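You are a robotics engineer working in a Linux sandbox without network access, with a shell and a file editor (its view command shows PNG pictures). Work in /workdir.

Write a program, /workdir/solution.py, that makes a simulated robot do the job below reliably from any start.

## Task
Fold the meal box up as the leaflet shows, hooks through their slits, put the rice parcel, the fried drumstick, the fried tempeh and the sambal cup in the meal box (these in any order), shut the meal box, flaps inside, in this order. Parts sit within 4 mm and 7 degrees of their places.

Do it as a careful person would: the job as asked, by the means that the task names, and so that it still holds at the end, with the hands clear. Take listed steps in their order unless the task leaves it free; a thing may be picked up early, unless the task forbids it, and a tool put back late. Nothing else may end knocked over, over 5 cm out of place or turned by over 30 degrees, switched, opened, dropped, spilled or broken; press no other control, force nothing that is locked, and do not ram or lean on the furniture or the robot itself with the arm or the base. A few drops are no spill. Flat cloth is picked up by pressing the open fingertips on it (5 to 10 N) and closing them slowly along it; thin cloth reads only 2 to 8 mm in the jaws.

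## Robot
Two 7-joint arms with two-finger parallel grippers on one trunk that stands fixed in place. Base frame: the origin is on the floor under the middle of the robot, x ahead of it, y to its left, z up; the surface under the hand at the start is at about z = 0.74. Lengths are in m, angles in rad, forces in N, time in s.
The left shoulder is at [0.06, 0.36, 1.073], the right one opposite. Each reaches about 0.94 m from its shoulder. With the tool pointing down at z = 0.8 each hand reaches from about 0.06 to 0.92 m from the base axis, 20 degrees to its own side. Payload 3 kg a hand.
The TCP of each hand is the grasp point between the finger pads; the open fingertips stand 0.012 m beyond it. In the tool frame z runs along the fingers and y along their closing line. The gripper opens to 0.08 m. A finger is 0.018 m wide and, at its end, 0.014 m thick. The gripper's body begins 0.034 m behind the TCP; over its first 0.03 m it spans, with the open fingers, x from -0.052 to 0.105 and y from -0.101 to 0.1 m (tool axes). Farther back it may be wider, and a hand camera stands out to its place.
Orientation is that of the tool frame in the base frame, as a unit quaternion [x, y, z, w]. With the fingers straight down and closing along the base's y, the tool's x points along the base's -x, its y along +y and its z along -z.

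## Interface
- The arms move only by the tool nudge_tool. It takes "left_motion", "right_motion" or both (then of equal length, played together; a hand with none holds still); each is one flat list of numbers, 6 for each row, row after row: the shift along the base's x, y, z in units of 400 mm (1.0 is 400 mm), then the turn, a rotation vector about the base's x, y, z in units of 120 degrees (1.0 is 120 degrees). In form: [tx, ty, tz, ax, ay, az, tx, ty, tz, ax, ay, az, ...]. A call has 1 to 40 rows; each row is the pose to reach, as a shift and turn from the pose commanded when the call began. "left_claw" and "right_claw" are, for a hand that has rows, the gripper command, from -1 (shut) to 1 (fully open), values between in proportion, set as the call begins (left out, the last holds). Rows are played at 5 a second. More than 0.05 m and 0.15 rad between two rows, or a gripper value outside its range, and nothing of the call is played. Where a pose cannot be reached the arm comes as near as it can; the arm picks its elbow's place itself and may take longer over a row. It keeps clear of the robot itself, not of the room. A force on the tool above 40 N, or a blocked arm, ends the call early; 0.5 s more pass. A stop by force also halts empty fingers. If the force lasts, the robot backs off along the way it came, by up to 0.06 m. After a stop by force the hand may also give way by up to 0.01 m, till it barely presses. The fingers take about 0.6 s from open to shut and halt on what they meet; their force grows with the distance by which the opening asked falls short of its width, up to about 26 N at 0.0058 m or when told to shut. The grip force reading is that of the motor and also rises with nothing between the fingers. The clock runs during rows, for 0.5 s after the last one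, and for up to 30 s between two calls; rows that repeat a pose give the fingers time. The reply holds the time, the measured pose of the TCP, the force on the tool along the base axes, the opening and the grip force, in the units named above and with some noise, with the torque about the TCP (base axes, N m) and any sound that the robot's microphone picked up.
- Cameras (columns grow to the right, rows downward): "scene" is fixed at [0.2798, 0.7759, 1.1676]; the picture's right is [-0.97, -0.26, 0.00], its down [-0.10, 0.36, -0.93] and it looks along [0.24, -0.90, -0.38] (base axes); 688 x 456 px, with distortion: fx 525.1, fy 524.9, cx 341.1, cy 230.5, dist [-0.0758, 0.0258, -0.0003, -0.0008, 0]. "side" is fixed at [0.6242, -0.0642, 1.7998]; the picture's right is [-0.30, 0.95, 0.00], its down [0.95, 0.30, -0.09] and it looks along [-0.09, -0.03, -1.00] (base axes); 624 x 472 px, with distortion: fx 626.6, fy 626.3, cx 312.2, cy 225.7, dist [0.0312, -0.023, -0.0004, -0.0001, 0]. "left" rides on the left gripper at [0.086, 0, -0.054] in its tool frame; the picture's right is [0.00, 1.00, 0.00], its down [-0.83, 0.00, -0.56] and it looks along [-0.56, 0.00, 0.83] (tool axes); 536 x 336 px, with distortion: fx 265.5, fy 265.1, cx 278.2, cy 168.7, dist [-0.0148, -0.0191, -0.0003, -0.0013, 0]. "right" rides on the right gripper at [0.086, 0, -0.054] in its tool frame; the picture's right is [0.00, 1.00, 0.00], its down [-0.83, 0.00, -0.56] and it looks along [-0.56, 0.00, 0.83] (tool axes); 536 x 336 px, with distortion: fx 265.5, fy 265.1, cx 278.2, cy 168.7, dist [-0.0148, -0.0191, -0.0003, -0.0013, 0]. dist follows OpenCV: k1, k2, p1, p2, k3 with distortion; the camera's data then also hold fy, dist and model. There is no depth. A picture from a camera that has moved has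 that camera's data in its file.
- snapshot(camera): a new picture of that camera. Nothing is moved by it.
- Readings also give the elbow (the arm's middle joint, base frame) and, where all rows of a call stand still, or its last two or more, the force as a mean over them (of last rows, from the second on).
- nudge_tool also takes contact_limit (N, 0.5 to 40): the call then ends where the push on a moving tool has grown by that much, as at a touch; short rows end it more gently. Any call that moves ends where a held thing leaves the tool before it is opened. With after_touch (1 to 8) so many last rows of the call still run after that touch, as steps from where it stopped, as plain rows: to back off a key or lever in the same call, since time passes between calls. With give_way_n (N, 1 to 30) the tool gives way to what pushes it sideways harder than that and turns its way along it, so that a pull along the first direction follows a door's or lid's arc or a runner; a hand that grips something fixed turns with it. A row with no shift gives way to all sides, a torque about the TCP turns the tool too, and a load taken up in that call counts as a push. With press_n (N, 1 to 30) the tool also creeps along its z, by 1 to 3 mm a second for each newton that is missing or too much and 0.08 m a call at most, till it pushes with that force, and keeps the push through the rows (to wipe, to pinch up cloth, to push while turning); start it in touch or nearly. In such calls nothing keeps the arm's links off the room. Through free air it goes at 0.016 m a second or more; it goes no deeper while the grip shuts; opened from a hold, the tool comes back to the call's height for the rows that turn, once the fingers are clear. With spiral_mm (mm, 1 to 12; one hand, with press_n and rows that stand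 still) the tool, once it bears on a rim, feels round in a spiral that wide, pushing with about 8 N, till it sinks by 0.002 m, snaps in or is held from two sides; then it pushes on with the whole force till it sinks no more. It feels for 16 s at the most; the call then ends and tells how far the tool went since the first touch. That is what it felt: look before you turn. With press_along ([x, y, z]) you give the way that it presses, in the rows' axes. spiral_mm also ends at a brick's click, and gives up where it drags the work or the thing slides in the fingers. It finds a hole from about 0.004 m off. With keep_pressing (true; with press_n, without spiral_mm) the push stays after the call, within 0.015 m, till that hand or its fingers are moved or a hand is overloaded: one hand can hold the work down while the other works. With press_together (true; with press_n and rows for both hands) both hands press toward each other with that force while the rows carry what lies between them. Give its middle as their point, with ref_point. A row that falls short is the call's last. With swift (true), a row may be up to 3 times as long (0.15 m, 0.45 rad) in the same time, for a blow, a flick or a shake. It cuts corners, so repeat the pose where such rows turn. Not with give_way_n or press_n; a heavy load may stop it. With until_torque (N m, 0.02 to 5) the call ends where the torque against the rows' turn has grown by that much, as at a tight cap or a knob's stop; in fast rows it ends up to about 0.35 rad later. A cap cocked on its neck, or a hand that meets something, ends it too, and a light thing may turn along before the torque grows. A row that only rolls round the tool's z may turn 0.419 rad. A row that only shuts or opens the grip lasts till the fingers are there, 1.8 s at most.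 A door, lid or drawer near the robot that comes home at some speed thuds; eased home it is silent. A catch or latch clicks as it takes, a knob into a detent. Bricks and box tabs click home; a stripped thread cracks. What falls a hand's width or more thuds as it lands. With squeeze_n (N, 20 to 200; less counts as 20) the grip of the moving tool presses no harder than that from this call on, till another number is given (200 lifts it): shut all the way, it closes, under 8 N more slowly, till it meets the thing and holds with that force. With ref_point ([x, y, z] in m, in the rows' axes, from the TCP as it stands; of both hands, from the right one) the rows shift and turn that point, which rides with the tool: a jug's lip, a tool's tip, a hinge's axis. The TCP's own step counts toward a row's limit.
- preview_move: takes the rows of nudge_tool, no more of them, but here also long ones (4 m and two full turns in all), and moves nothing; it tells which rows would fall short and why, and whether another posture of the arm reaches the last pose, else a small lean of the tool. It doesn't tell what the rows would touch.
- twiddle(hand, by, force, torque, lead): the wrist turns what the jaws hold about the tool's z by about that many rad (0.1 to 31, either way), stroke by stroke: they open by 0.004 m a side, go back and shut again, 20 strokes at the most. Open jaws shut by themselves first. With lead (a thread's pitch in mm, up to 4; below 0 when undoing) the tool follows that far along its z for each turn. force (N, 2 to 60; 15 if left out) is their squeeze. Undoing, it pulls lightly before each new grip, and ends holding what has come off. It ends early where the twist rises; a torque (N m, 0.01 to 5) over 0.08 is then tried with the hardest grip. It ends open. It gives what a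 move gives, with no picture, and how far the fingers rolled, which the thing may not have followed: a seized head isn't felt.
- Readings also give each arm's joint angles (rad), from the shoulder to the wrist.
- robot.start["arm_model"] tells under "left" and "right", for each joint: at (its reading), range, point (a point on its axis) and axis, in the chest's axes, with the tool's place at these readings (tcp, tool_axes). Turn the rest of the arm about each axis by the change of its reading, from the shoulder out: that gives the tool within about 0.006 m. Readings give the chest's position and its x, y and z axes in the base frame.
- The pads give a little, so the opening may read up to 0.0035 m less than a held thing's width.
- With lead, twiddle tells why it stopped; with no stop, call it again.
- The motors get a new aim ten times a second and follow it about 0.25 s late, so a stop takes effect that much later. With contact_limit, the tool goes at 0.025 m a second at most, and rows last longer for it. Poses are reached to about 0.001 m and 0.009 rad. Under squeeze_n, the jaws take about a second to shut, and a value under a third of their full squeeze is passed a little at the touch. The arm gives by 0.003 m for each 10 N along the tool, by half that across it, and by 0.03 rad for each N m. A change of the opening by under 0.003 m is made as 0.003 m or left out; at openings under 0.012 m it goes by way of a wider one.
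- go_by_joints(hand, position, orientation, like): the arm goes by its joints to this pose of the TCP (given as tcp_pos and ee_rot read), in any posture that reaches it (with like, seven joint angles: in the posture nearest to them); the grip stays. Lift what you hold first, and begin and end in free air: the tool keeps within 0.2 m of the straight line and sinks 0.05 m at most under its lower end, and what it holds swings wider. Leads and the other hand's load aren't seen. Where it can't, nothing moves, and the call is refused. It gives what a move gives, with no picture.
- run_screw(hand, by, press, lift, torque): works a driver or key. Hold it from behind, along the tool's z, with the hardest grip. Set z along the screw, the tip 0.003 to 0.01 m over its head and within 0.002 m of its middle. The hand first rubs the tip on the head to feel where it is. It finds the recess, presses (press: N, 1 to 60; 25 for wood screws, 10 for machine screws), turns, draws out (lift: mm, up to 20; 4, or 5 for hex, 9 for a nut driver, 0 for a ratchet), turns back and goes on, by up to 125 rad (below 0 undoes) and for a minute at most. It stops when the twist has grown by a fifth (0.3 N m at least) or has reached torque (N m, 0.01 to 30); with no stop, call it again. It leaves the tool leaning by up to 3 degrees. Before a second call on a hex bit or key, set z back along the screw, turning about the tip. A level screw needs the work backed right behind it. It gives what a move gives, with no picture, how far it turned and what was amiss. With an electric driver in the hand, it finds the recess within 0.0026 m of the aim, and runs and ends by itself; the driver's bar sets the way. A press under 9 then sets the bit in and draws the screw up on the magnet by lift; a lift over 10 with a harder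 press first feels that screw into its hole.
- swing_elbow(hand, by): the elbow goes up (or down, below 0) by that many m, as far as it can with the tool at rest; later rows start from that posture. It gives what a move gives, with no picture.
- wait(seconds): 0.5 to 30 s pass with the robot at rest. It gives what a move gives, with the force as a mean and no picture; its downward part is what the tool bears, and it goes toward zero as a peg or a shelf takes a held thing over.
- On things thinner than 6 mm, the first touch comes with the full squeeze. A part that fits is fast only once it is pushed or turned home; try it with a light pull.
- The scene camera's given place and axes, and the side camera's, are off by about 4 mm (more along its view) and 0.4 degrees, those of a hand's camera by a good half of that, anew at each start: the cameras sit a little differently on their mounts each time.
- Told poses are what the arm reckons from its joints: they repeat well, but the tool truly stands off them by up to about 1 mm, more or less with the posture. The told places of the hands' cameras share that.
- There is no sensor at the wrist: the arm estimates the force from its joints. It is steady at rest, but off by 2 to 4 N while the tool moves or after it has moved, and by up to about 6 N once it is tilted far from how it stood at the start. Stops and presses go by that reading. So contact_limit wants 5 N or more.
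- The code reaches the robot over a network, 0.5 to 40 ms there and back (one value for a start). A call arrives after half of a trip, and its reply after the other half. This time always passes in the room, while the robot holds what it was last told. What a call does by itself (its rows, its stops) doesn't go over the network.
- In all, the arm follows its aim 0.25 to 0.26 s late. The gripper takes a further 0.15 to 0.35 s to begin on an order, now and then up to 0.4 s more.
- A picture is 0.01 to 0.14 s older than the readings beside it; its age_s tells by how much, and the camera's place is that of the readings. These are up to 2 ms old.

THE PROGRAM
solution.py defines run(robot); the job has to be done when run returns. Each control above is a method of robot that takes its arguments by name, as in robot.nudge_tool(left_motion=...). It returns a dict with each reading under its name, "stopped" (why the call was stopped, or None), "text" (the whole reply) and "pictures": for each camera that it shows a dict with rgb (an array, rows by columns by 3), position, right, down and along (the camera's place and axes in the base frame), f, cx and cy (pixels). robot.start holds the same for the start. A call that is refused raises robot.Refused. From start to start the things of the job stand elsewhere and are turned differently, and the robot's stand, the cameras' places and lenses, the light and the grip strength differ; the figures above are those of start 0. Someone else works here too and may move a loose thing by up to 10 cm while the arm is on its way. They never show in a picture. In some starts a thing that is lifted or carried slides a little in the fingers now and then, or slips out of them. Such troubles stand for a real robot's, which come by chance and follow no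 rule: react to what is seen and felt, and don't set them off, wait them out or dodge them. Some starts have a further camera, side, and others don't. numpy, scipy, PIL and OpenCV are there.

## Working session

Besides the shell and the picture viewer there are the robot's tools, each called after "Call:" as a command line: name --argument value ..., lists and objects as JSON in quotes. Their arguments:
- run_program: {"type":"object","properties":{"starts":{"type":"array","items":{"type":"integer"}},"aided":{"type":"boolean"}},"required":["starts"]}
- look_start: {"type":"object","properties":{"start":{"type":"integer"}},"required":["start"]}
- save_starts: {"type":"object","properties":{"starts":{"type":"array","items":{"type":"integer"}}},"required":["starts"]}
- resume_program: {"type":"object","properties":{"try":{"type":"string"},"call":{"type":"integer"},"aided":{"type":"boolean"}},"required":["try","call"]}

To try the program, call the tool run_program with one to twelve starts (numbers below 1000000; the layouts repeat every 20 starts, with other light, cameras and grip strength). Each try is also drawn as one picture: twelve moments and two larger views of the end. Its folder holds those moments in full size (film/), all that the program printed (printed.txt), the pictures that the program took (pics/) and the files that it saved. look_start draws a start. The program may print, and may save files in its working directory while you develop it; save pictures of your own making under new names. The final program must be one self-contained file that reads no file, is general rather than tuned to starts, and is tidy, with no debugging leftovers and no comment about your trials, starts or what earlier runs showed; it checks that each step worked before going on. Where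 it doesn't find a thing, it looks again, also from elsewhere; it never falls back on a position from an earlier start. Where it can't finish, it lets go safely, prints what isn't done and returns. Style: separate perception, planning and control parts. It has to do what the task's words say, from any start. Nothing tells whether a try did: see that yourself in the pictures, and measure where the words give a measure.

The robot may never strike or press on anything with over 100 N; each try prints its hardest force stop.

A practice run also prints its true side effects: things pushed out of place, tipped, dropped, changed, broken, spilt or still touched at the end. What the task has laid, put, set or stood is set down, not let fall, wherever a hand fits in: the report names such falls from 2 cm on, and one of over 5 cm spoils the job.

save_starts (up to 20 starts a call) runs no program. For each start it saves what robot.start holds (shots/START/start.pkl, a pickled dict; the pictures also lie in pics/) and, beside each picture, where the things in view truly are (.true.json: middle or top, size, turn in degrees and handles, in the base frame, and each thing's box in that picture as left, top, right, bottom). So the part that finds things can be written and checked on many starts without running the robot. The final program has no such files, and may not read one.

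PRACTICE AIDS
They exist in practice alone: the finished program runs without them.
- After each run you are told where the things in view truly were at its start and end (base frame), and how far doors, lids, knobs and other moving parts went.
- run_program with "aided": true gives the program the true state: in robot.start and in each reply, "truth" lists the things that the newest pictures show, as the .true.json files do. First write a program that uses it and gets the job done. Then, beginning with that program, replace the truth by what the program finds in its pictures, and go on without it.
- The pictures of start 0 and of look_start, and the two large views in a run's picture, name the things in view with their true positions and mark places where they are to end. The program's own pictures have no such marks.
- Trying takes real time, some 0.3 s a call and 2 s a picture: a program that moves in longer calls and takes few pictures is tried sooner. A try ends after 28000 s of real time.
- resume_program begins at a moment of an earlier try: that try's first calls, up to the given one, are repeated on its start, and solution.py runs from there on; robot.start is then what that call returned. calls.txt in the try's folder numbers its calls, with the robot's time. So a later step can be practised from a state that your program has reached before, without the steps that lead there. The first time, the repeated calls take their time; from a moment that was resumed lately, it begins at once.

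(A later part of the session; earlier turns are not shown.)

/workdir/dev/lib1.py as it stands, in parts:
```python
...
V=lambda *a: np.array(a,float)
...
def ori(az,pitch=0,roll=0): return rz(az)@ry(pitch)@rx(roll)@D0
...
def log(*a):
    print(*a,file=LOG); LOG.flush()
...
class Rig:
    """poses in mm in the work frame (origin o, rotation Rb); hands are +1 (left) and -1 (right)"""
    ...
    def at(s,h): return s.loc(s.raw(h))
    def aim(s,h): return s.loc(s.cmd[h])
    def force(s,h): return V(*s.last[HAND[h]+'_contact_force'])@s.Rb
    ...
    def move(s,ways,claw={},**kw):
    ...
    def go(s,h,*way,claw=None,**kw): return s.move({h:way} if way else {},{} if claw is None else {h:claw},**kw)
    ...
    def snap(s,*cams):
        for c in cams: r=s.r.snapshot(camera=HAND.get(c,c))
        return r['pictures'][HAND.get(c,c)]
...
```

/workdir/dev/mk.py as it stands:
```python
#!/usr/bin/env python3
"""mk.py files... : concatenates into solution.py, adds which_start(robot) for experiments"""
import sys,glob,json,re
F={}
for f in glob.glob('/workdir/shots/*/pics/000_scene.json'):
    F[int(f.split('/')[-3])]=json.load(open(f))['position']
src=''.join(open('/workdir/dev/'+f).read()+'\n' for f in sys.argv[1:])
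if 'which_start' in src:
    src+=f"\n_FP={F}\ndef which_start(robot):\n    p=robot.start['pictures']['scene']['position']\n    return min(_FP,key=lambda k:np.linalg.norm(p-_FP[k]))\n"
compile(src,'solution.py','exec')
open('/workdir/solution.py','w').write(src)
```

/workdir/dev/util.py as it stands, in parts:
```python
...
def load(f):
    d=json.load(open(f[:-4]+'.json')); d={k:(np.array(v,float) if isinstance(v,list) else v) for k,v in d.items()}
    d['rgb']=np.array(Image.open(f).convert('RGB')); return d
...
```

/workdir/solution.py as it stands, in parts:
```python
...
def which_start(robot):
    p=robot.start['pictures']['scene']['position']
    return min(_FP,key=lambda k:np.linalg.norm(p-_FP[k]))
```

View /workdir/start0/pics/000_scene.png

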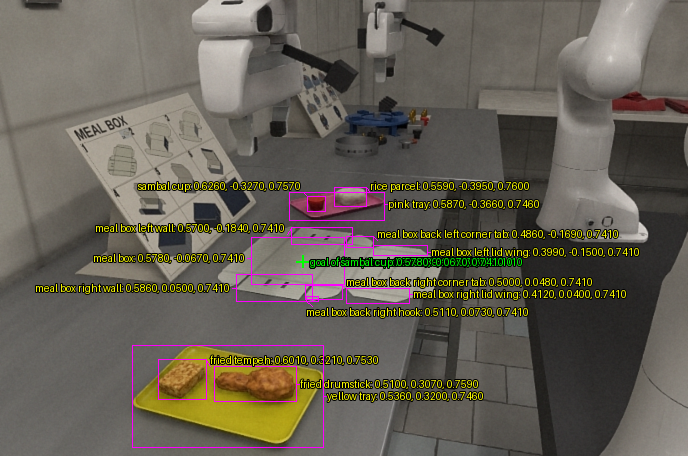

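View /workdir/tmp/layouts.png

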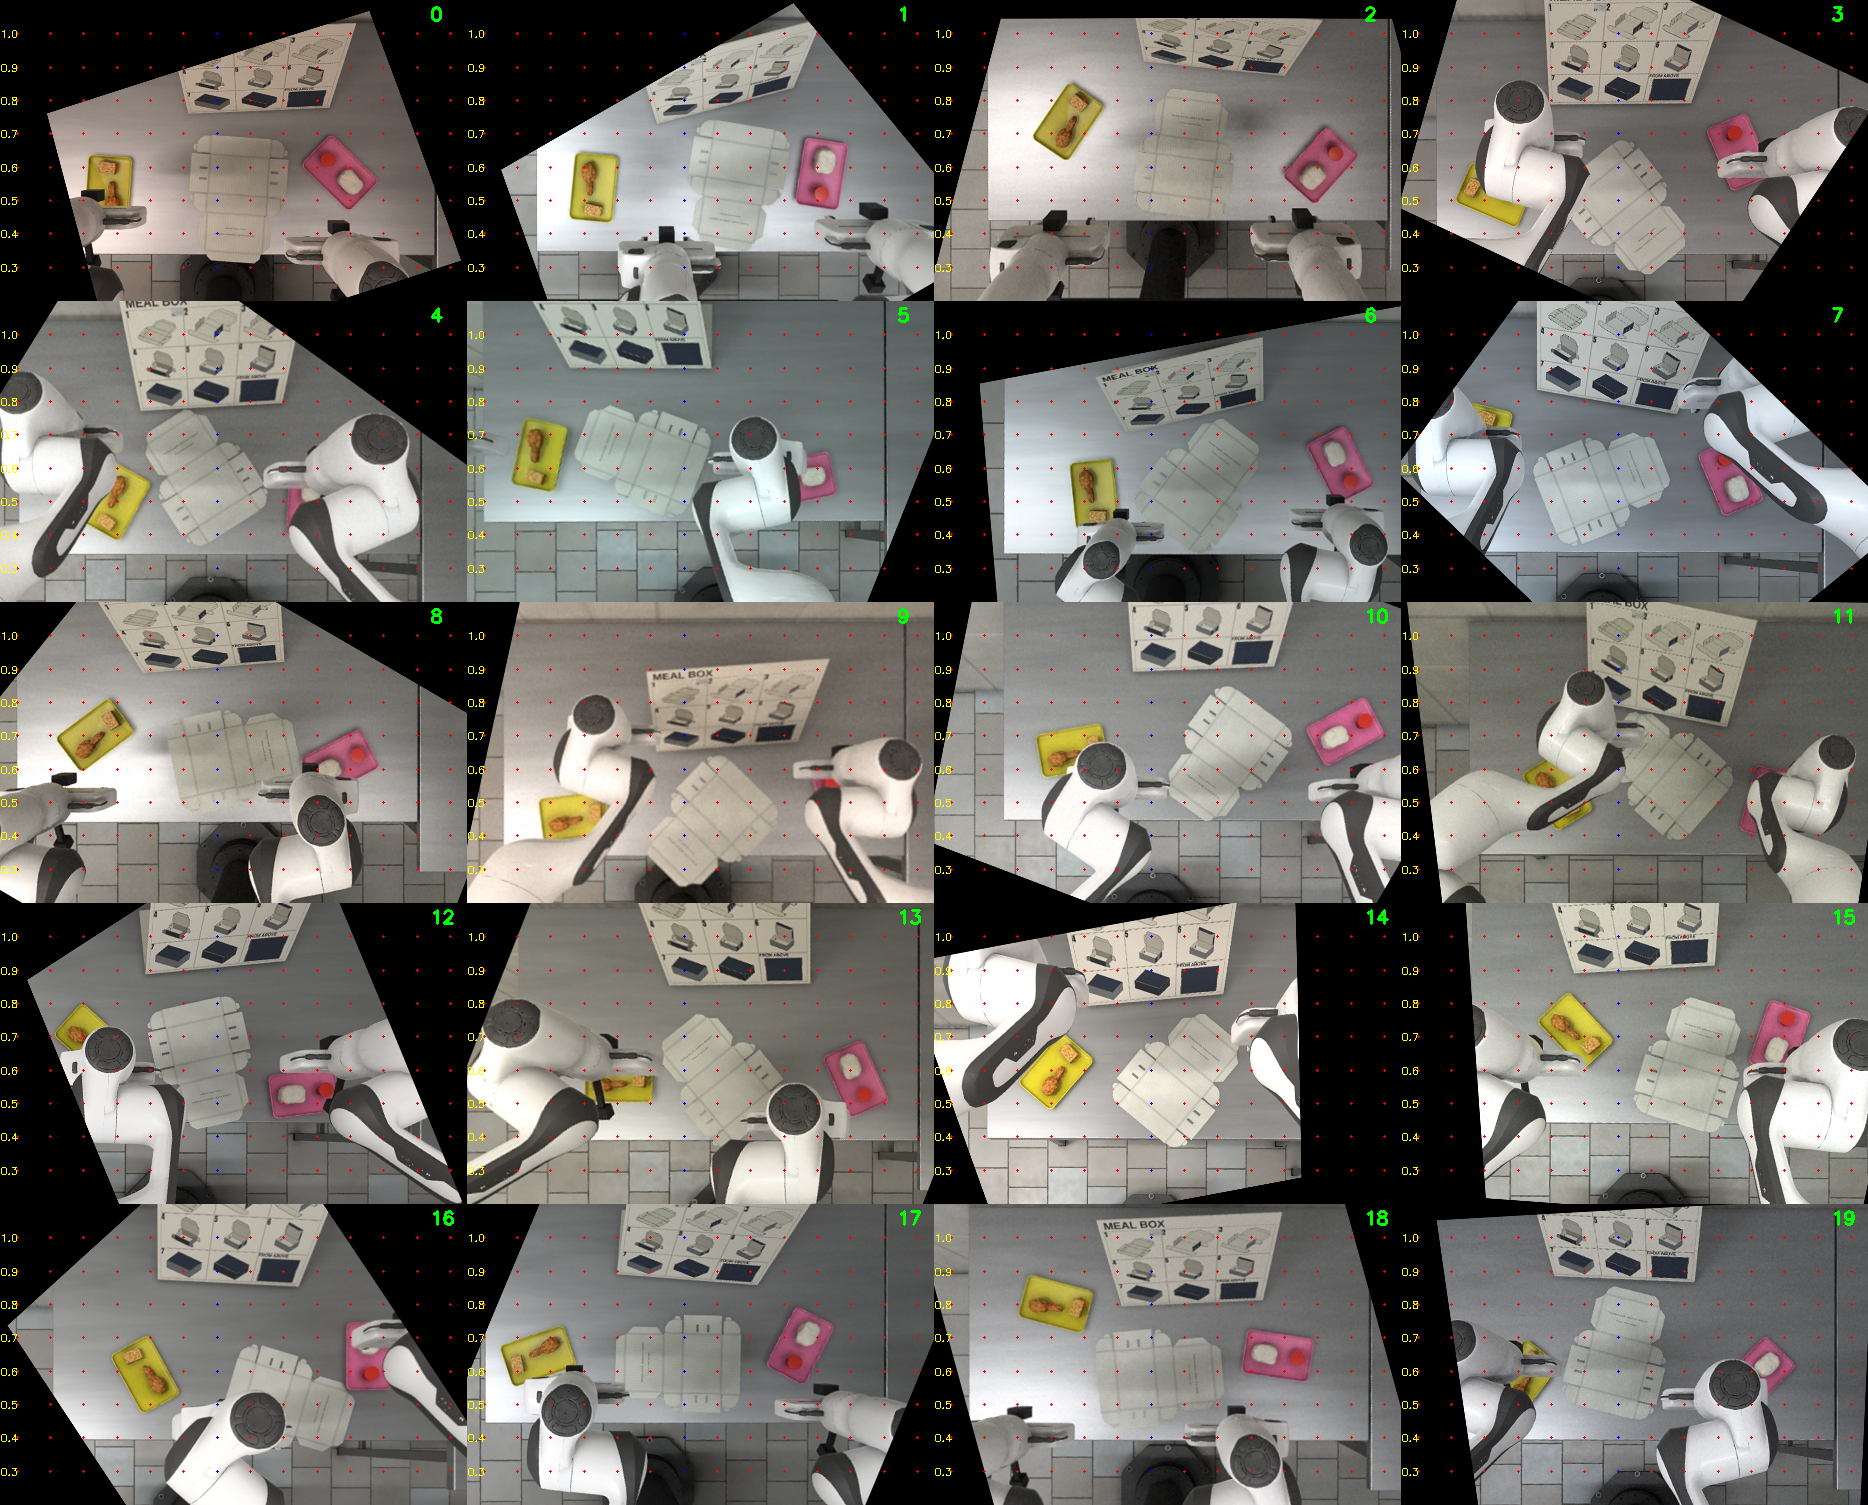

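View /workdir/runs/016_start0/film.png

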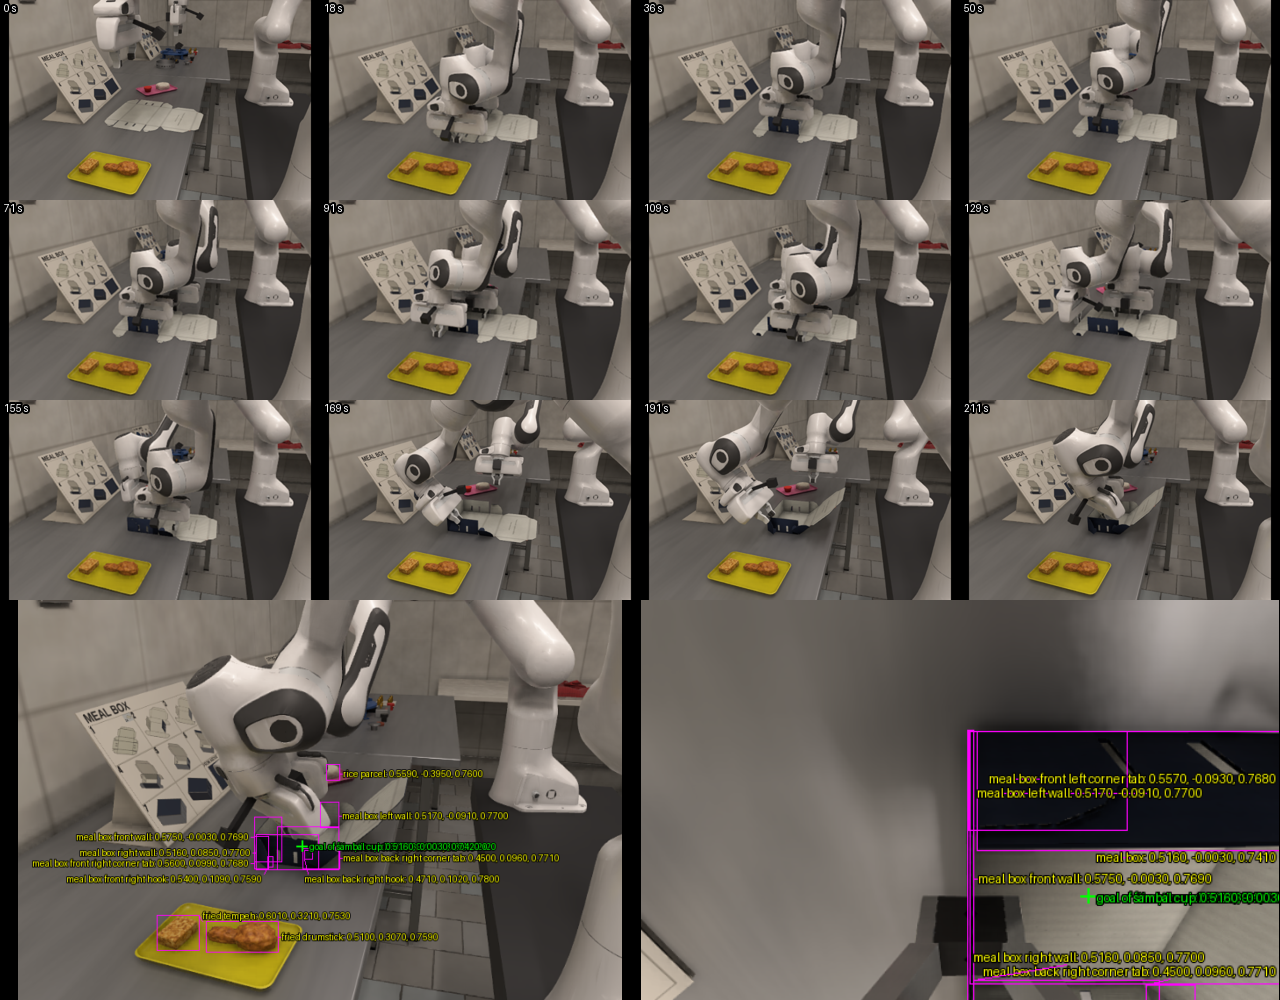

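```bash
cd /workdir && python3 -c "
import json
d=json.load(open('shots/0/pics/000_side.true.json'))
for t in d['things']: print(t)
print({k:v for k,v in d.items() if k!='things'})
" | cut -c1-420; tail -45 runs/016_start0/calls.txt | cut -c1-100; cat runs/016_start20/log.txt | tail -75 | cut -c1-150
```

```text
{'name': 'meal box', 'centre': [0.578, -0.067, 0.741], 'size': [0.176, 0.116, 0.002], 'yaw': 86.0, 'tilt': 0, 'foot_top_z': [0.74, 0.741], 'box': [259, 205, 383, 307]}
{'name': 'rice parcel', 'centre': [0.559, -0.395, 0.76], 'size': [0.056, 0.075, 0.032], 'yaw': 132.0, 'tilt': 0, 'foot_top_z': [0.744, 0.776], 'box': [117, 163, 159, 208]}
{'name': 'meal box inside', 'top': [0.578, -0.067, 0.741], 'size': [0.151, 0.103], 'yaw': 86.0}
{'name': 'fried drumstick', 'centre': [0.51, 0.307, 0.759], 'size': [0.042, 0.103, 0.03], 'yaw': 94.0, 'tilt': 0, 'foot_top_z': [0.744, 0.774], 'box': [538, 269, 566, 316]}
{'name': 'fried tempeh', 'centre': [0.601, 0.321, 0.753], 'size': [0.05, 0.034, 0.018], 'yaw': 80.0, 'tilt': 0, 'foot_top_z': [0.744, 0.762], 'box': [523, 325, 561, 357]}
{'name': 'sambal cup', 'centre': [0.626, -0.327, 0.757], 'size': [0.043, 0.043, 0.026], 'yaw': 136.0, 'tilt': 0, 'foot_top_z': [0.744, 0.77], 'box': [148, 221, 175, 248]}
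{'name': 'yellow tray', 'centre': [0.536, 0.32, 0.746], 'size': [0.13, 0.2, 0.012], 'yaw': 86.0, 'tilt': 0, 'foot_top_z': [0.74, 0.752], 'box': [496, 263, 590, 372]}
{'name': 'meal box back left hook', 'centre': [0.493, -0.196, 0.741], 'moves': 'turns', 'axis': [-1.0, 0.07, 0.0], 'pivot': [0.493, -0.191, 0.741], 'now': 0.0, 'shut_open': [90.0, 0.0], 'box': [259, 180, 269, 191]}
{'name': 'meal box back right hook', 'centre': [0.511, 0.073, 0.741], 'moves': 'turns', 'axis': [1.0, -0.07, 0.0], 'pivot': [0.511, 0.068, 0.741], 'now': 0.0, 'shut_open': [90.0, 0.0], 'box': [408, 237, 416, 248]}
{'name': 'meal box back left corner tab', 'centre': [0.486, -0.169, 0.741], 'moves': 'turns', 'axis': [-1.0, 0.07, 0.0], 'pivot': [0.485, -0.151, 0.741], 'now': 0.0, 'shut_open': [90.0, 0.0], 'box': [264, 171, 296, 201]}
{'name': 'meal box left lid wing', 'centre': [0.399, -0.15, 0.741], 'handles': [[0.399, -0.153, 0.741]], 'moves': 'turns', 'axis': [-1.0, 0.07, 0.0], 'pivot': [0.4, -0.14, 0.741], 'now': 0.0, 'shut_open': [90.0, 0.0], 'box': [293, 115, 323, 172]}
{'name': 'meal box back right corner tab', 'centre': [0.5, 0.048, 0.741], 'moves': 'turns', 'axis': [1.0, -0.07, 0.0], 'pivot': [0.497, 0.029, 0.741], 'now': 0.0, 'shut_open': [90.0, 0.0], 'box': [384, 213, 413, 250]}
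{'name': 'meal box left wall', 'centre': [0.57, -0.184, 0.741], 'handles': [[0.569, -0.203, 0.741]], 'moves': 'turns', 'axis': [-1.0, 0.07, 0.0], 'pivot': [0.572, -0.155, 0.741], 'now': 0.0, 'shut_open': [90.0, 0.0], 'box': [228, 193, 285, 268]}
{'name': 'meal box right wall', 'centre': [0.586, 0.05, 0.741], 'handles': [[0.588, 0.07, 0.741]], 'moves': 'turns', 'axis': [1.0, -0.07, 0.0], 'pivot': [0.584, 0.021, 0.741], 'now': 0.0, 'shut_open': [90.0, 0.0], 'box': [357, 243, 414, 320]}
{'name': 'meal box right lid wing', 'centre': [0.412, 0.04, 0.741], 'handles': [[0.412, 0.044, 0.741]], 'moves': 'turns', 'axis': [1.0, -0.07, 0.0], 'pivot': [0.412, 0.031, 0.741], 'now': 0.0, 'shut_open': [90.0, 0.0], 'box': [394, 151, 425, 209]}
{'name': 'pink tray', 'centre': [0.587, -0.366, 0.746], 'size': [0.13, 0.2, 0.012], 'yaw': 136.0, 'tilt': 0, 'foot_top_z': [0.74, 0.752], 'box': [91, 139, 208, 274]}
{'time_s': 0.0}
86 156.2 s nudge_tool
87 156.2 s snapshot
88 157.4 s nudge_tool
89 158.3 s nudge_tool
90 159.2 s nudge_tool
91 160.3 s nudge_tool
92 161.8 s nudge_tool
93 165.6 s nudge_tool
94 168.1 s nudge_tool
95 169.2 s nudge_tool
96 169.2 s snapshot
97 170.2 s wait
98 171.7 s nudge_tool
99 173.2 s nudge_tool
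100 175.0 s nudge_tool
101 176.3 s nudge_tool
102 176.3 s snapshot
103 176.4 s snapshot
104 178.1 s nudge_tool
105 178.8 s nudge_tool
106 179.5 s nudge_tool
107 180.2 s nudge_tool
108 180.9 s nudge_tool
109 181.7 s nudge_tool
110 183.4 s nudge_tool
111 185.0 s nudge_tool
112 186.5 s nudge_tool
113 188.0 s nudge_tool
114 189.1 s nudge_tool
115 191.0 s nudge_tool
116 191.0 s snapshot
117 192.1 s wait
118 197.6 s nudge_tool
119 200.1 s nudge_tool
120 201.2 s nudge_tool
121 201.2 s snapshot
122 202.9 s nudge_tool
123 203.7 s nudge_tool
124 204.4 s nudge_tool
125 205.1 s nudge_tool
126 205.8 s nudge_tool
127 206.5 s nudge_tool
128 208.2 s nudge_tool
129 208.2 s snapshot
130 210.8 s wait
press 4.0 r[ 0.8 -0.5 13.9] F[-3.   2.7 17.3] | [ 1. -1.  1.] 86 t0 
dragged 6.3 r[66.1 73.  13.8] F[-6.4 -6.3 19. ] | [60. 65.  1.] 89 t0 LW=1.1
[514.  -3. 740.]
hold 12.8 r[-44.9  -0.7  14.2] F[-6.3  3.9 22.4] | [ 1. -1.  1.] 89 t0 
engaged dz 0.3 du -0.5 hov 0.2 18.0 l[154.5   0.4  12.5] F[ 9.3 -0.3  1.9] | [ 1. -1.  1.] 89 t0 
top 25.6 l[54.4 -0.8 23.2] F[10.1  1.2  9.5] | [ 1. -2.  1.] 89 t0 RW=167.5
off 28.5 l[121.6   0.4  80.8] F[-1.1 -1.   2.2] | [ 1. -2.  1.] 89 t0 RW=89.9
hold 32.7 l[45.2 -0.9 13.8] F[ 2.6  5.2 22.8] | [0. 0. 1.] 89 t0 
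engaged dz 0.3 du -1.1 hov 0.7 38.1 r[-153.9   -0.3   13. ] F[-9.1 -1.5  0.4] | [0. 0. 1.] 89 t0 LW=-0
top 45.7 r[-54.6  -1.5  23.1] F[-9.3 -1.2  7.3] | [-1. -1.  1.] 89 t0 FW=0.8 LW=167.8
off 48.6 r[-121.     0.6   81.2] F[ 0.3 -0.8  1.3] | [-1. -1.  1.] 89 t0 LW=89.9
engaged dz 0.4 du -1.5 hov 0.8 54.8 r[-144.8  -76.2   15.4] F[-7.2 -2.   0.8] | [0. 0. 1.] 89 t0 FW=0.1
176 59.3 r[-129.4  -75.5   15. ] F[0.7 1.9 6.2] | [0. 0. 1.] 89 t0 FLH=172
off 60.2 r[-133.6  -75.8   37.3] F[-1.  -1.8  1.2] | [0. 0. 1.] 89 t0 FLH=91.9
engaged dz 0.3 du -1.0 hov 0.7 67.4 r[-145.4   75.8   15.2] F[-6.3 -1.7  1.7] | [0. 0. 1.] 89 t0 
176 71.1 r[-130.5   76.1   15. ] F[-0.2 -0.4  2.7] | [0. 0. 1.] 89 t0 BLH=172
off 72.0 r[-133.6   76.5   37.3] F[-0.9 -0.6  0.4] | [0. 0. 1.] 89 t0 BLH=88.8
engaged dz 0.4 du -1.3 hov 0.1 77.4 r[-138.8   79.7   12.5] F[-8.8  0.9  2. ] | [0. 0. 1.] 89 t0 BLH=151.9
top 81.8 r[-81.7  80.2  40.4] F[-1.8 -0.8  0.6] | [1. 0. 1.] 89 t0 BLH=92.5 BLT=123
off 83.7 r[-137.2   80.1   53.3] F[-1.7  0.1 -0.2] | [0. 0. 1.] 89 t0 BLT=60.9
hold 88.2 l[ 60.1 140.3  13.8] F[ 3.5  6.1 26.9] | [1. 0. 1.] 89 t0 
engaged dz -1.5 du -2.2 hov 0.9 91.0 r[-114.8  196.6   11.4] F[-5.1 -1.8 -0.1] | [1. 0. 1.] 89 t0 
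top 96.3 r[-78.3 195.9  16.5] F[-0.1 -0.9  2.3] | [0. 0. 1.] 89 t0 LWG=169.7
off 106.5 r[-106.7  195.9   47.9] F[-1.  -1.4 -0.7] | [0. 0. 1.] 89 t0 LWG=101.3
hold 111.2 r[-45.3  -0.2  14. ] F[-6.4  4.  22. ] | [1. 0. 1.] 89 t0 FLH=90.8
engaged dz -0.1 du -0.0 hov 0.6 116.7 l[146.3 -76.2  14.7] F[8.2 1.3 4.1] | [ 1. -1.  1.] 89 t0 
176 120.4 l[130.7 -75.7  13.8] F[ 2.5 -0.2  1.9] | [ 1. -2.  1.] 89 t0 FRH=0.8
off 121.3 l[132.9 -75.7  37.1] F[-0.9  1.6  1.4] | [ 1. -2.  1.] 89 t0 
engaged dz -0.1 du -0.5 hov 0.3 127.5 l[145.9  76.2  14.4] F[ 6.3 -0.   4.1] | [0. 0. 1.] 89 t0 
176 131.2 l[130.6  76.2  14.8] F[-0.5  0.2  6.6] | [0. 0. 1.] 89 t0 BRH=172
off 132.1 l[133.8  76.4  36.7] F[0.6 1.  2.3] | [0. 0. 1.] 89 t0 BRH=89.1
engaged dz 0.7 du -0.7 hov -0.4 137.6 l[139.4  80.5  12.3] F[6.3 0.4 3.8] | [0. 0. 1.] 89 t0 BRH=153.7
top 142.0 l[81.6 80.3 40.3] F[1.3 1.3 3. ] | [0. 0. 1.] 89 t0 BRH=92.9 BRT=124
off 143.9 l[136.9  80.6  53. ] F[1.  1.  1.9] | [0. 0. 1.] 89 t0 BRT=61.5
hold 148.3 r[-60.1 140.   13.7] F[-6.1  3.4 28.6] | [-0.  1.  1.] 89 t0 
engaged dz -1.5 du -1.6 hov 0.6 151.1 l[115.4 196.6  11.1] F[6.9 0.8 3.7] | [-0.  1.  1.] 89 t0 
top 156.3 l[ 78.5 196.6  15.9] F[-0.5 -0.   1.9] | [1. 1. 1.] 89 t0 RWG=171.8
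off 166.5 l[106.7 195.7  46.7] F[-0.9  1.1  3.9] | [1. 1. 1.] 89 t0 RWG=102.4
engaged dz -1.5 du -1.9 hov -0.2 172.0 l[ 56.  265.6  10.3] F[0.4 3.2 2.7] | [-1. -1.  1.] 89 t0 
top 177.2 l[ 55.  218.4  16.7] F[-0.3  1.   3.9] | [-3. -3.  1.] 88 t0 TF=169.3
off 187.6 l[ 54.8 253.4  53. ] F[ 0.2 -0.8 -0.2] | [-3. -3.  1.] 88 t0 TF=101.2
   !! stopped in row 8 (right hand): the force on the tool passed its limit at 40 N (the reading
   SHORT -1 [-50.4  59.7   9.7] [-55.8  55.5  57. ] [-0.14, 0.532, 0.665, 2.363, -0.616, 0.38, -0.504]
```

```bash
cd /workdir && cat > dev/e7.py <<'EOF'
def run(robot):
    k=which_start(robot)
    A=Rig(robot); A.o=V(440,150,740)
    def probe(az,h,x0,claw=None):
        R=ori(az)
        A.go(1,((-x0,0,A.aim(1)[0][2]),A.aim(1)[1],150),((-x0,0,12-h),R,150),claw=claw)
        A.go(1,((0,0,12-h),R,15),contact_limit=6)
        p=A.at(1)[0]; log('az',az,'h',h,'ext',p,A.force(1))
    A.move({1:[((-100,0,100),ori(180),200)],-1:[((0,-500,300),ori(180),200)]},{1:0})
    if k==19:
        for h,x0 in ((10,20),(30,20),(44,40),(48,45),(52,60),(56,60),(60,60),(66,60),(76,60),(90,65),(110,70)): probe(180,h,x0)
        for a in (-15,-10,-5,5,10,15): probe(180+a,66,75)
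    if k==39:
        A.go(1,((-130,0,100),ori(90),200),((-130,0,100),ori(0),200))
        A.go(1,((-20,0,100),ori(0),200))
        for h,x0 in ((10,20),(30,20),(44,40),(48,60),(52,120),(56,120),(60,120),(66,120),(76,125)): probe(0,h,x0)
        for a in (-30,30,-45,45): probe(a,52,125)
    if k==59:
        A.go(1,((-130,0,100),ori(90),200))
        for h,x0 in ((3,30),(10,30),(18,35),(25,40),(35,45),(42,60),(45,110),(48,110),(52,110),(60,110),(80,115)): probe(90,h,x0)
        A.go(1,((-130,0,150),ori(90),200),((50,-50,150),ori(90),200))
        for z,p in ((150,-40),(100,-60),(200,0)):
            A.go(-1,((50,-260,z),ori(270,-p),200)); A.snap(-1)
        A.snap('scene')
EOF
python3 dev/mk.py lib1.py e7.py
```

```text
(no output)
```

Call:
run_program --starts '[19,39,59]' --aided true

```text
start 19: the program ran to its end; ended at 37 s after 35 calls; force stops 15, the hardest at 58 N; side effects: none; picture: runs/017_start19/film.png
truly, at the start (base frame, m): meal box middle [0.587, 0.01, 0.741], turned -104.0 degrees; rice parcel middle [0.615, -0.447, 0.76], turned -138.0 degrees; meal box inside top [0.587, 0.01, 0.741], turned -104.0 degrees; fried drumstick middle [0.546, 0.284, 0.759], turned 61.0 degrees; fried tempeh middle [0.63, 0.246, 0.753], turned 47.0 degrees; sambal cup middle [0.547, -0.38, 0.757], turned -134.0 degrees; meal box front left hook middle [0.546, 0.16, 0.741], turned to 0.0 degrees (shut 90.0, open 0.0); meal box front left corner tab middle [0.53, 0.137, 0.741], turned to 0.0 degrees (shut 90.0, open 0.0); meal box left wall middle [0.615, 0.124, 0.741], turned to 0.0 degrees (shut 90.0, open 0.0); yellow tray middle [0.575, 0.281, 0.746], turned 53.0 degrees; meal box back left hook middle [0.694, 0.123, 0.741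], turned to 0.0 degrees (shut 90.0, open 0.0); meal box front wall middle [0.503, 0.031, 0.741], turned to -0.0 degrees (shut 90.0, open 0.0); meal box back left corner tab middle [0.696, 0.095, 0.741], turned to 0.0 degrees (shut 90.0, open 0.0); meal box back wall middle [0.671, -0.011, 0.741], turned to -0.0 degrees (shut 90.0, open 0.0); meal box front right hook middle [0.48, -0.102, 0.741], turned to 0.0 degrees (shut 90.0, open 0.0); meal box right wall middle [0.559, -0.104, 0.741], turned to 0.0 degrees (shut 90.0, open 0.0)
truly, at the end (base frame, m): meal box middle [0.587, 0.01, 0.741], turned -104.0 degrees; rice parcel middle [0.615, -0.447, 0.76], turned -138.0 degrees; meal box inside top [0.587, 0.01, 0.741], turned -104.0 degrees; fried drumstick middle [0.546, 0.284, 0.759], turned 61.0 degrees; fried tempeh middle [0.63, 0.246, 0.753], turned 47.0 degrees; sambal cup middle [0.547, -0.38, 0.757], turned -134.0 degrees; meal box front left corner tab middle [0.53, 0.137, 0.741], turned to 0.0 degrees (shut 90.0, open 0.0); meal box front wall middle [0.503, 0.031, 0.741], turned to -0.0 degrees (shut 90.0, open 0.0); meal box front left hook middle [0.546, 0.16, 0.741], turned to 0.0 degrees (shut 90.0, open 0.0); meal box front right corner tab middle [0.478, -0.075, 0.741], turned to 0.0 degrees (shut 90.0, open 0.0); yellow tray middle [0.575, 0.281, 0.746], turned 53.0 degrees; meal box left wall middle [0.615, 0.124, 0.741], turned to 0.0 degrees (shut 90.0, open 0.0); meal box front right hook middle [0.48, -0.102, 0.741], turned to 0.0 degrees (shut 90.0, open 0.0); meal box right wall middle [0.559, -0.104, 0.741], turned to 0.0 degrees (shut 90.0, open 0.0); meal box back left hook middle [0.694, 0.123, 0.741], turned to 0.0 degrees (shut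 90.0, open 0.0); pink tray middle [0.587, -0.419, 0.746], turned -134.0 degrees
truly, parts that move: meal box front left hook turns from 90 (shut) to 0 (open) degrees: 0 at the start, 0 to 0 on the way, 0 at the end; meal box front left corner tab turns from 90 (shut) to 0 (open) degrees: 0 at the start, 0 to 0 on the way, 0 at the end; meal box left wall turns from 90 (shut) to 0 (open) degrees: 0 at the start, 0 to 0 on the way, 0 at the end; meal box back left hook turns from 90 (shut) to 0 (open) degrees: 0 at the start, 0 to 0 on the way, 0 at the end; meal box front wall turns from 90 (shut) to 0 (open) degrees: -0 at the start, -0 to -0 on the way, -0 at the end; meal box back left corner tab turns from 90 (shut) to 0 (open) degrees: 0 at the start, 0 to 0 on the way, 0 at the end; meal box back wall turns from 90 (shut) to 0 (open) degrees: -0 at the start, -0 to -0 on the way, -0 at the end; meal box front right hook turns from 90 (shut) to 0 (open) degrees: 0 at the start, 0 to 0 on the way, 0 at the end

start 39: the program ran to its end; ended at 54 s after 29 calls; force stops 5, the hardest at 46 N; side effects: none; picture: runs/017_start39/film.png
truly, at the start (base frame, m): meal box middle [0.587, 0.01, 0.741], turned -104.0 degrees; rice parcel middle [0.615, -0.447, 0.76], turned -138.0 degrees; meal box inside top [0.587, 0.01, 0.741], turned -104.0 degrees; fried drumstick middle [0.546, 0.284, 0.759], turned 61.0 degrees; fried tempeh middle [0.63, 0.246, 0.753], turned 47.0 degrees; sambal cup middle [0.547, -0.38, 0.757], turned -134.0 degrees; meal box front left hook middle [0.546, 0.16, 0.741], turned to 0.0 degrees (shut 90.0, open 0.0); meal box front left corner tab middle [0.53, 0.137, 0.741], turned to 0.0 degrees (shut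 90.0, open 0.0); meal box left wall middle [0.615, 0.124, 0.741], turned to 0.0 degrees (shut 90.0, open 0.0); yellow tray middle [0.575, 0.281, 0.746], turned 53.0 degrees; meal box back left hook middle [0.694, 0.123, 0.741], turned to 0.0 degrees (shut 90.0, open 0.0); meal box front wall middle [0.503, 0.031, 0.741], turned to -0.0 degrees (shut 90.0, open 0.0); meal box back left corner tab middle [0.696, 0.095, 0.741], turned to 0.0 degrees (shut 90.0, open 0.0); meal box back wall middle [0.671, -0.011, 0.741], turned to -0.0 degrees (shut 90.0, open 0.0); meal box left lid wing middle [0.778, 0.061, 0.741], turned to 0.0 degrees (shut 90.0, open 0.0); meal box front right corner tab middle [0.478, -0.075, 0.741], turned to 0.0 degrees (shut 90.0, open 0.0)
truly, at the end (base frame, m): meal box middle [0.587, 0.01, 0.741], turned -104.0 degrees; rice parcel middle [0.615, -0.447, 0.76], turned -138.0 degrees; meal box inside top [0.587, 0.01, 0.741], turned -104.0 degrees; fried drumstick middle [0.546, 0.284, 0.759], turned 61.0 degrees; fried tempeh middle [0.63, 0.246, 0.753], turned 47.0 degrees; sambal cup middle [0.547, -0.38, 0.757], turned -134.0 degrees; meal box front left corner tab middle [0.53, 0.137, 0.741], turned to 0.0 degrees (shut 90.0, open 0.0); meal box front wall middle [0.503, 0.031, 0.741], turned to -0.0 degrees (shut 90.0, open 0.0); meal box front left hook middle [0.546, 0.16, 0.741], turned to 0.0 degrees (shut 90.0, open 0.0); meal box front right corner tab middle [0.478, -0.075, 0.741], turned to 0.0 degrees (shut 90.0, open 0.0); yellow tray middle [0.575, 0.281, 0.746], turned 53.0 degrees; meal box front right hook middle [0.48, -0.102, 0.741], turned to 0.0 degrees (shut 90.0, open 0.0); meal box left wall middle [0.615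, 0.124, 0.741], turned to 0.0 degrees (shut 90.0, open 0.0); pink tray middle [0.587, -0.419, 0.746], turned -134.0 degrees; meal box right wall middle [0.559, -0.104, 0.741], turned to 0.0 degrees (shut 90.0, open 0.0); meal box back left hook middle [0.694, 0.123, 0.741], turned to 0.0 degrees (shut 90.0, open 0.0)
truly, parts that move: meal box front left hook turns from 90 (shut) to 0 (open) degrees: 0 at the start, 0 to 0 on the way, 0 at the end; meal box front left corner tab turns from 90 (shut) to 0 (open) degrees: 0 at the start, 0 to 0 on the way, 0 at the end; meal box left wall turns from 90 (shut) to 0 (open) degrees: 0 at the start, 0 to 0 on the way, 0 at the end; meal box back left hook turns from 90 (shut) to 0 (open) degrees: 0 at the start, 0 to 0 on the way, 0 at the end; meal box front wall turns from 90 (shut) to 0 (open) degrees: -0 at the start, -0 to -0 on the way, -0 at the end; meal box back left corner tab turns from 90 (shut) to 0 (open) degrees: 0 at the start, 0 to 0 on the way, 0 at the end; meal box back wall turns from 90 (shut) to 0 (open) degrees: -0 at the start, -0 to -0 on the way, -0 at the end; meal box left lid wing turns from 90 (shut) to 0 (open) degrees: 0 at the start, 0 to 0 on the way, 0 at the end

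start 59: the program ran to its end; ended at 40 s after 32 calls; force stops 9, the hardest at 55 N; side effects: none; picture: runs/017_start59/film.png
truly, at the start (base frame, m): meal box middle [0.587, 0.01, 0.741], turned -104.0 degrees; rice parcel middle [0.615, -0.447, 0.76], turned -138.0 degrees; meal box inside top [0.587, 0.01, 0.741], turned -104.0 degrees; fried drumstick middle [0.546, 0.284, 0.759], turned 61.0 degrees; fried tempeh middle [0.63, 0.246, 0.753], turned 47.0 degrees; sambal cup middle [0.547, -0.38, 0.757], turned -134.0 degrees; pink tray middle [0.587, -0.419, 0.746], turned -134.0 degrees; meal box front left hook middle [0.546, 0.16, 0.741], turned to 0.0 degrees (shut 90.0, open 0.0); yellow tray middle [0.575, 0.281, 0.746], turned 53.0 degrees; meal box front left corner tab middle [0.53, 0.137, 0.741], turned to 0.0 degrees (shut 90.0, open 0.0); meal box left wall middle [0.615, 0.124, 0.741], turned to 0.0 degrees (shut 90.0, open 0.0); meal box front right hook middle [0.48, -0.102, 0.741], turned to 0.0 degrees (shut 90.0, open 0.0); meal box right wall middle [0.559, -0.104, 0.741], turned to 0.0 degrees (shut 90.0, open 0.0); meal box back right hook middle [0.628, -0.139, 0.741], turned to 0.0 degrees (shut 90.0, open 0.0); meal box front right corner tab middle [0.478, -0.075, 0.741], turned to 0.0 degrees (shut 90.0, open 0.0); meal box back left hook middle [0.694, 0.123, 0.741], turned to 0.0 degrees (shut 90.0, open 0.0)
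truly, at the end (base frame, m): meal box middle [0.587, 0.01, 0.741], turned -104.0 degrees; rice parcel middle [0.615, -0.447, 0.76], turned -138.0 degrees; meal box inside top [0.587, 0.01, 0.741], turned -104.0 degrees; fried drumstick middle [0.546, 0.284, 0.759], turned 61.0 degrees; fried tempeh middle [0.63, 0.246, 0.753], turned 47.0 degrees; sambal cup middle [0.547, -0.38, 0.757], turned -134.0 degrees; meal box front left corner tab middle [0.53, 0.137, 0.741], turned to 0.0 degrees (shut 90.0, open 0.0); meal box front wall middle [0.503, 0.031, 0.741], turned to -0.0 degrees (shut 90.0, open 0.0); meal box front left hook middle [0.546, 0.16, 0.741], turned to 0.0 degrees (shut 90.0, open 0.0); meal box left wall middle [0.615, 0.124, 0.741], turned to 0.0 degrees (shut 90.0, open 0.0); meal box front right hook middle [0.48, -0.102, 0.741], turned to 0.0 degrees (shut 90.0, open 0.0); meal box front right corner tab middle [0.478, -0.075, 0.741], turned to 0.0 degrees (shut 90.0, open 0.0); meal box right wall middle [0.559, -0.104, 0.741], turned to 0.0 degrees (shut 90.0, open 0.0); meal box back right hook middle [0.628, -0.139, 0.741], turned to 0.0 degrees (shut 90.0, open 0.0); yellow tray middle [0.575, 0.281, 0.746], turned 53.0 degrees; meal box back right corner tab middle [0.644, -0.116, 0.741], turned to 0.0 degrees (shut 90.0, open 0.0)
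truly, parts that move: meal box front left hook turns from 90 (shut) to 0 (open) degrees: 0 at the start, 0 to 0 on the way, 0 at the end; meal box front left corner tab turns from 90 (shut) to 0 (open) degrees: 0 at the start, 0 to 0 on the way, 0 at the end; meal box left wall turns from 90 (shut) to 0 (open) degrees: 0 at the start, 0 to 0 on the way, 0 at the end; meal box front right hook turns from 90 (shut) to 0 (open) degrees: 0 at the start, 0 to 0 on the way, 0 at the end; meal box right wall turns from 90 (shut) to 0 (open) degrees: 0 at the start, 0 to 0 on the way, 0 at the end; meal box back right hook turns from 90 (shut) to 0 (open) degrees: 0 at the start, 0 to 0 on the way, 0 at the end; meal box front right corner tab turns from 90 (shut) to 0 (open) degrees: 0 at the start, 0 to 0 on the way, 0 at the end; meal box back left hook turns from 90 (shut) to 0 (open) degrees: 0 at the start, 0 to 0 on the way, 0 at the end
```

```bash
cd /workdir && dev/L 3 | grep -v '!!'
```

```text
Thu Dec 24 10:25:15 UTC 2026
== /workdir/runs/017_start19
az 180 h 10 ext [-20.2  -0.6  12.5] [-0.1 -0.3 -1. ]
az 180 h 30 ext [-19.5  -0.7  12.2] [-1.  -1.2  1.1]
az 180 h 44 ext [-36.5  -0.1  12.6] [ 1.4  1.4 -0.5]
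az 180 h 48 ext [-41.4  -0.3  12.7] [ 1.7  0.7 -1. ]
az 180 h 52 ext [-54.5  -0.6  12.4] [ 0.3  1.2 -0.4]
az 180 h 56 ext [-58.   -0.2  12.2] [ 0.3 -0.2 -0.3]
az 180 h 60 ext [-59.8   0.   12.2] [ 1.1  0.6 -0.6]
az 180 h 66 ext [-59.1  -0.7  12.1] [0.1 0.2 0.1]
az 180 h 76 ext [-59.2   1.   12.1] [-0.5  0.4  0. ]
az 180 h 90 ext [-65.2  -0.9 -35.3] [-1.   0.3  2. ]
az 180 h 110 ext [-69.7  -0.2 -46. ] [-0.4  1.7  2.2]
az 165 h 66 ext [-80.1   1.5 -45.8] [-0.2  1.4 -1.2]
az 170 h 66 ext [-78.9   0.8 -46.1] [ 0.4  0.9 -1.1]
az 175 h 66 ext [-75.8  -0.5 -45.8] [-0.1 -1.1  0.4]
az 185 h 66 ext [-73.2  -2.4 -45.3] [-0.2 -0.2 -0.2]
az 190 h 66 ext [-76.1  -2.2 -45.6] [-1.4 -0.7  0.1]
az 195 h 66 ext [-80.8  -2.5 -45.7] [-2.6  0.6  1.3]
== /workdir/runs/017_start39
az 0 h 10 ext [-19.7   0.6  12.5] [ 0.9 -0.2  1.1]
az 0 h 30 ext [-19.1  -1.   12.3] [0.2 1.1 3.2]
az 0 h 44 ext [-35.1   0.6  12.3] [ 2.  -1.2 -0.2]
az 0 h 48 ext [-54.8   0.5  12.2] [0.2 0.9 3.3]
az 0 h 52 ext [-68.2   0.5 -40.5] [1.6 1.  0.8]
az 0 h 56 ext [-68.3  -0.9 -43.3] [ 0.  -0.5  2.1]
az 0 h 60 ext [-70.   -0.4 -48.3] [ 0.3 -1.3  1.3]
az 0 h 66 ext [-118.7    0.7  -51.2] [-0.3 -1.7  5.7]
az 0 h 76 ext [-118.4   -0.9  -55.1] [ 1.9 -0.6  2. ]
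az -30 h 52 ext [-112.    -0.1  -40.4] [ 1.9 -0.3 -0.7]
az 30 h 52 ext [-111.4    0.5  -39.9] [1.9 0.  2.2]
az -45 h 52 ext [-124.5   -0.3  -39.4] [ 0.1 -0.4  1.6]
az 45 h 52 ext [-126.     0.2  -39.1] [-1.6 -2.2  3.3]
== /workdir/runs/017_start59
az 90 h 3 ext [-26.2   0.8  12.2] [-3.2  1.   5.7]
az 90 h 10 ext [-28.1  -0.1  12.2] [ 1.  -1.   2.6]
az 90 h 18 ext [-32.    0.   12.3] [1.2 0.9 1.5]
az 90 h 25 ext [-37.4   0.6  12.3] [-1.1  0.6  2. ]
az 90 h 35 ext [-41.7   0.9  12.5] [0.4 0.3 0.7]
az 90 h 42 ext [-57.5  -0.6  12.2] [0.6 0.1 1. ]
az 90 h 45 ext [-75.2   0.4 -33.4] [-2.6  0.8  0.4]
az 90 h 48 ext [-104.8   -0.9  -34.6] [0.7 1.2 1. ]
az 90 h 52 ext [-107.     0.   -35.8] [0.7 1.4 0.1]
az 90 h 60 ext [-107.9   -1.4  -37.2] [-1.4 -0.5  0.6]
az 90 h 80 ext [-110.1    0.   -39.4] [-0.8  0.4  1.8]
```

```bash
cd /workdir && cat > dev/e7.py <<'EOF'
def run(robot):
    A=Rig(robot); A.o=V(390,100,740)
    def probe(az,h,x0,claw=None):
        R=ori(az)
        A.go(1,((-x0,0,A.aim(1)[0][2]),A.aim(1)[1],150),((-x0,0,12-h),R,150),claw=claw)
        A.go(1,((0,0,12-h),R,15),contact_limit=6)
        p=A.at(1)[0]; log('az',az,'h',h,'ext',p,A.force(1))
    A.move({1:[((-70,0,100),ori(180),200)],-1:[((50,-500,300),ori(180),200)]},{1:0})
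    for h,x0 in ((10,20),(30,20),(44,30),(48,35),(52,35),(56,35),(60,60),(66,60),(76,60),(90,65),(110,70),(130,70)): probe(180,h,x0)
    for a in (-20,-10,10,20): probe(180+a,66,80)
    probe(180,3,40)
    for h,x0 in ((3,30),(10,30),(18,35),(25,40),(35,45),(42,50),(48,110),(52,110),(60,110),(80,115)): probe(90,h,x0)
    A.go(1,((-130,0,10),ori(90),200),((-130,0,10),ori(0),200))
    for h,x0 in ((10,20),(48,35),(56,35),(62,120),(66,120),(76,125)): probe(0,h,x0)
    A.go(1,((-130,0,150),ori(90),200),((100,0,150),ori(90),200))
    for z,p in ((150,-40),(200,0)):
        A.go(-1,((100,-240,z),ori(270,-p),200)); A.snap(-1)
    A.snap('scene')
EOF
python3 dev/mk.py lib1.py e7.py
```

```text
(no output)
```

Call:
run_program --starts '[19]' --aided true

```text
start 19: the program ran to its end; ended at 116 s after 74 calls; force stops 5, the hardest at 58 N; side effects: none; picture: runs/018_start19/film.png
truly, at the start (base frame, m): meal box middle [0.587, 0.01, 0.741], turned -104.0 degrees; rice parcel middle [0.615, -0.447, 0.76], turned -138.0 degrees; meal box inside top [0.587, 0.01, 0.741], turned -104.0 degrees; fried drumstick middle [0.546, 0.284, 0.759], turned 61.0 degrees; fried tempeh middle [0.63, 0.246, 0.753], turned 47.0 degrees; sambal cup middle [0.547, -0.38, 0.757], turned -134.0 degrees; meal box front left hook middle [0.546, 0.16, 0.741], turned to 0.0 degrees (shut 90.0, open 0.0); meal box front left corner tab middle [0.53, 0.137, 0.741], turned to 0.0 degrees (shut 90.0, open 0.0); meal box left wall middle [0.615, 0.124, 0.741], turned to 0.0 degrees (shut 90.0, open 0.0); yellow tray middle [0.575, 0.281, 0.746], turned 53.0 degrees; meal box back left hook middle [0.694, 0.123, 0.741], turned to 0.0 degrees (shut 90.0, open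 0.0); meal box front wall middle [0.503, 0.031, 0.741], turned to -0.0 degrees (shut 90.0, open 0.0); meal box back left corner tab middle [0.696, 0.095, 0.741], turned to 0.0 degrees (shut 90.0, open 0.0); meal box back wall middle [0.671, -0.011, 0.741], turned to -0.0 degrees (shut 90.0, open 0.0); meal box front right hook middle [0.48, -0.102, 0.741], turned to 0.0 degrees (shut 90.0, open 0.0); meal box right wall middle [0.559, -0.104, 0.741], turned to 0.0 degrees (shut 90.0, open 0.0)
truly, at the end (base frame, m): meal box middle [0.587, 0.01, 0.741], turned -104.0 degrees; rice parcel middle [0.615, -0.447, 0.76], turned -138.0 degrees; meal box inside top [0.587, 0.01, 0.741], turned -104.0 degrees; fried drumstick middle [0.546, 0.284, 0.759], turned 61.0 degrees; fried tempeh middle [0.63, 0.246, 0.753], turned 47.0 degrees; sambal cup middle [0.547, -0.38, 0.757], turned -134.0 degrees; meal box front left corner tab middle [0.53, 0.137, 0.741], turned to 0.0 degrees (shut 90.0, open 0.0); meal box front wall middle [0.503, 0.031, 0.741], turned to -0.0 degrees (shut 90.0, open 0.0); meal box front left hook middle [0.546, 0.16, 0.741], turned to 0.0 degrees (shut 90.0, open 0.0); meal box left wall middle [0.615, 0.124, 0.741], turned to 0.0 degrees (shut 90.0, open 0.0); meal box front right hook middle [0.48, -0.102, 0.741], turned to 0.0 degrees (shut 90.0, open 0.0); meal box front right corner tab middle [0.478, -0.075, 0.741], turned to 0.0 degrees (shut 90.0, open 0.0); meal box right wall middle [0.559, -0.104, 0.741], turned to 0.0 degrees (shut 90.0, open 0.0); meal box back right hook middle [0.628, -0.139, 0.741], turned to 0.0 degrees (shut 90.0, open 0.0); yellow tray middle [0.575, 0.281, 0.746], turned 53.0 degrees; meal box back right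 corner tab middle [0.644, -0.116, 0.741], turned to 0.0 degrees (shut 90.0, open 0.0)
truly, parts that move: meal box front left hook turns from 90 (shut) to 0 (open) degrees: 0 at the start, 0 to 0 on the way, 0 at the end; meal box front left corner tab turns from 90 (shut) to 0 (open) degrees: 0 at the start, 0 to 0 on the way, 0 at the end; meal box left wall turns from 90 (shut) to 0 (open) degrees: 0 at the start, 0 to 0 on the way, 0 at the end; meal box back left hook turns from 90 (shut) to 0 (open) degrees: 0 at the start, 0 to 0 on the way, 0 at the end; meal box front wall turns from 90 (shut) to 0 (open) degrees: -0 at the start, -0 to -0 on the way, -0 at the end; meal box back left corner tab turns from 90 (shut) to 0 (open) degrees: 0 at the start, 0 to 0 on the way, 0 at the end; meal box back wall turns from 90 (shut) to 0 (open) degrees: -0 at the start, -0 to -0 on the way, -0 at the end; meal box front right hook turns from 90 (shut) to 0 (open) degrees: 0 at the start, 0 to 0 on the way, 0 at the end
```

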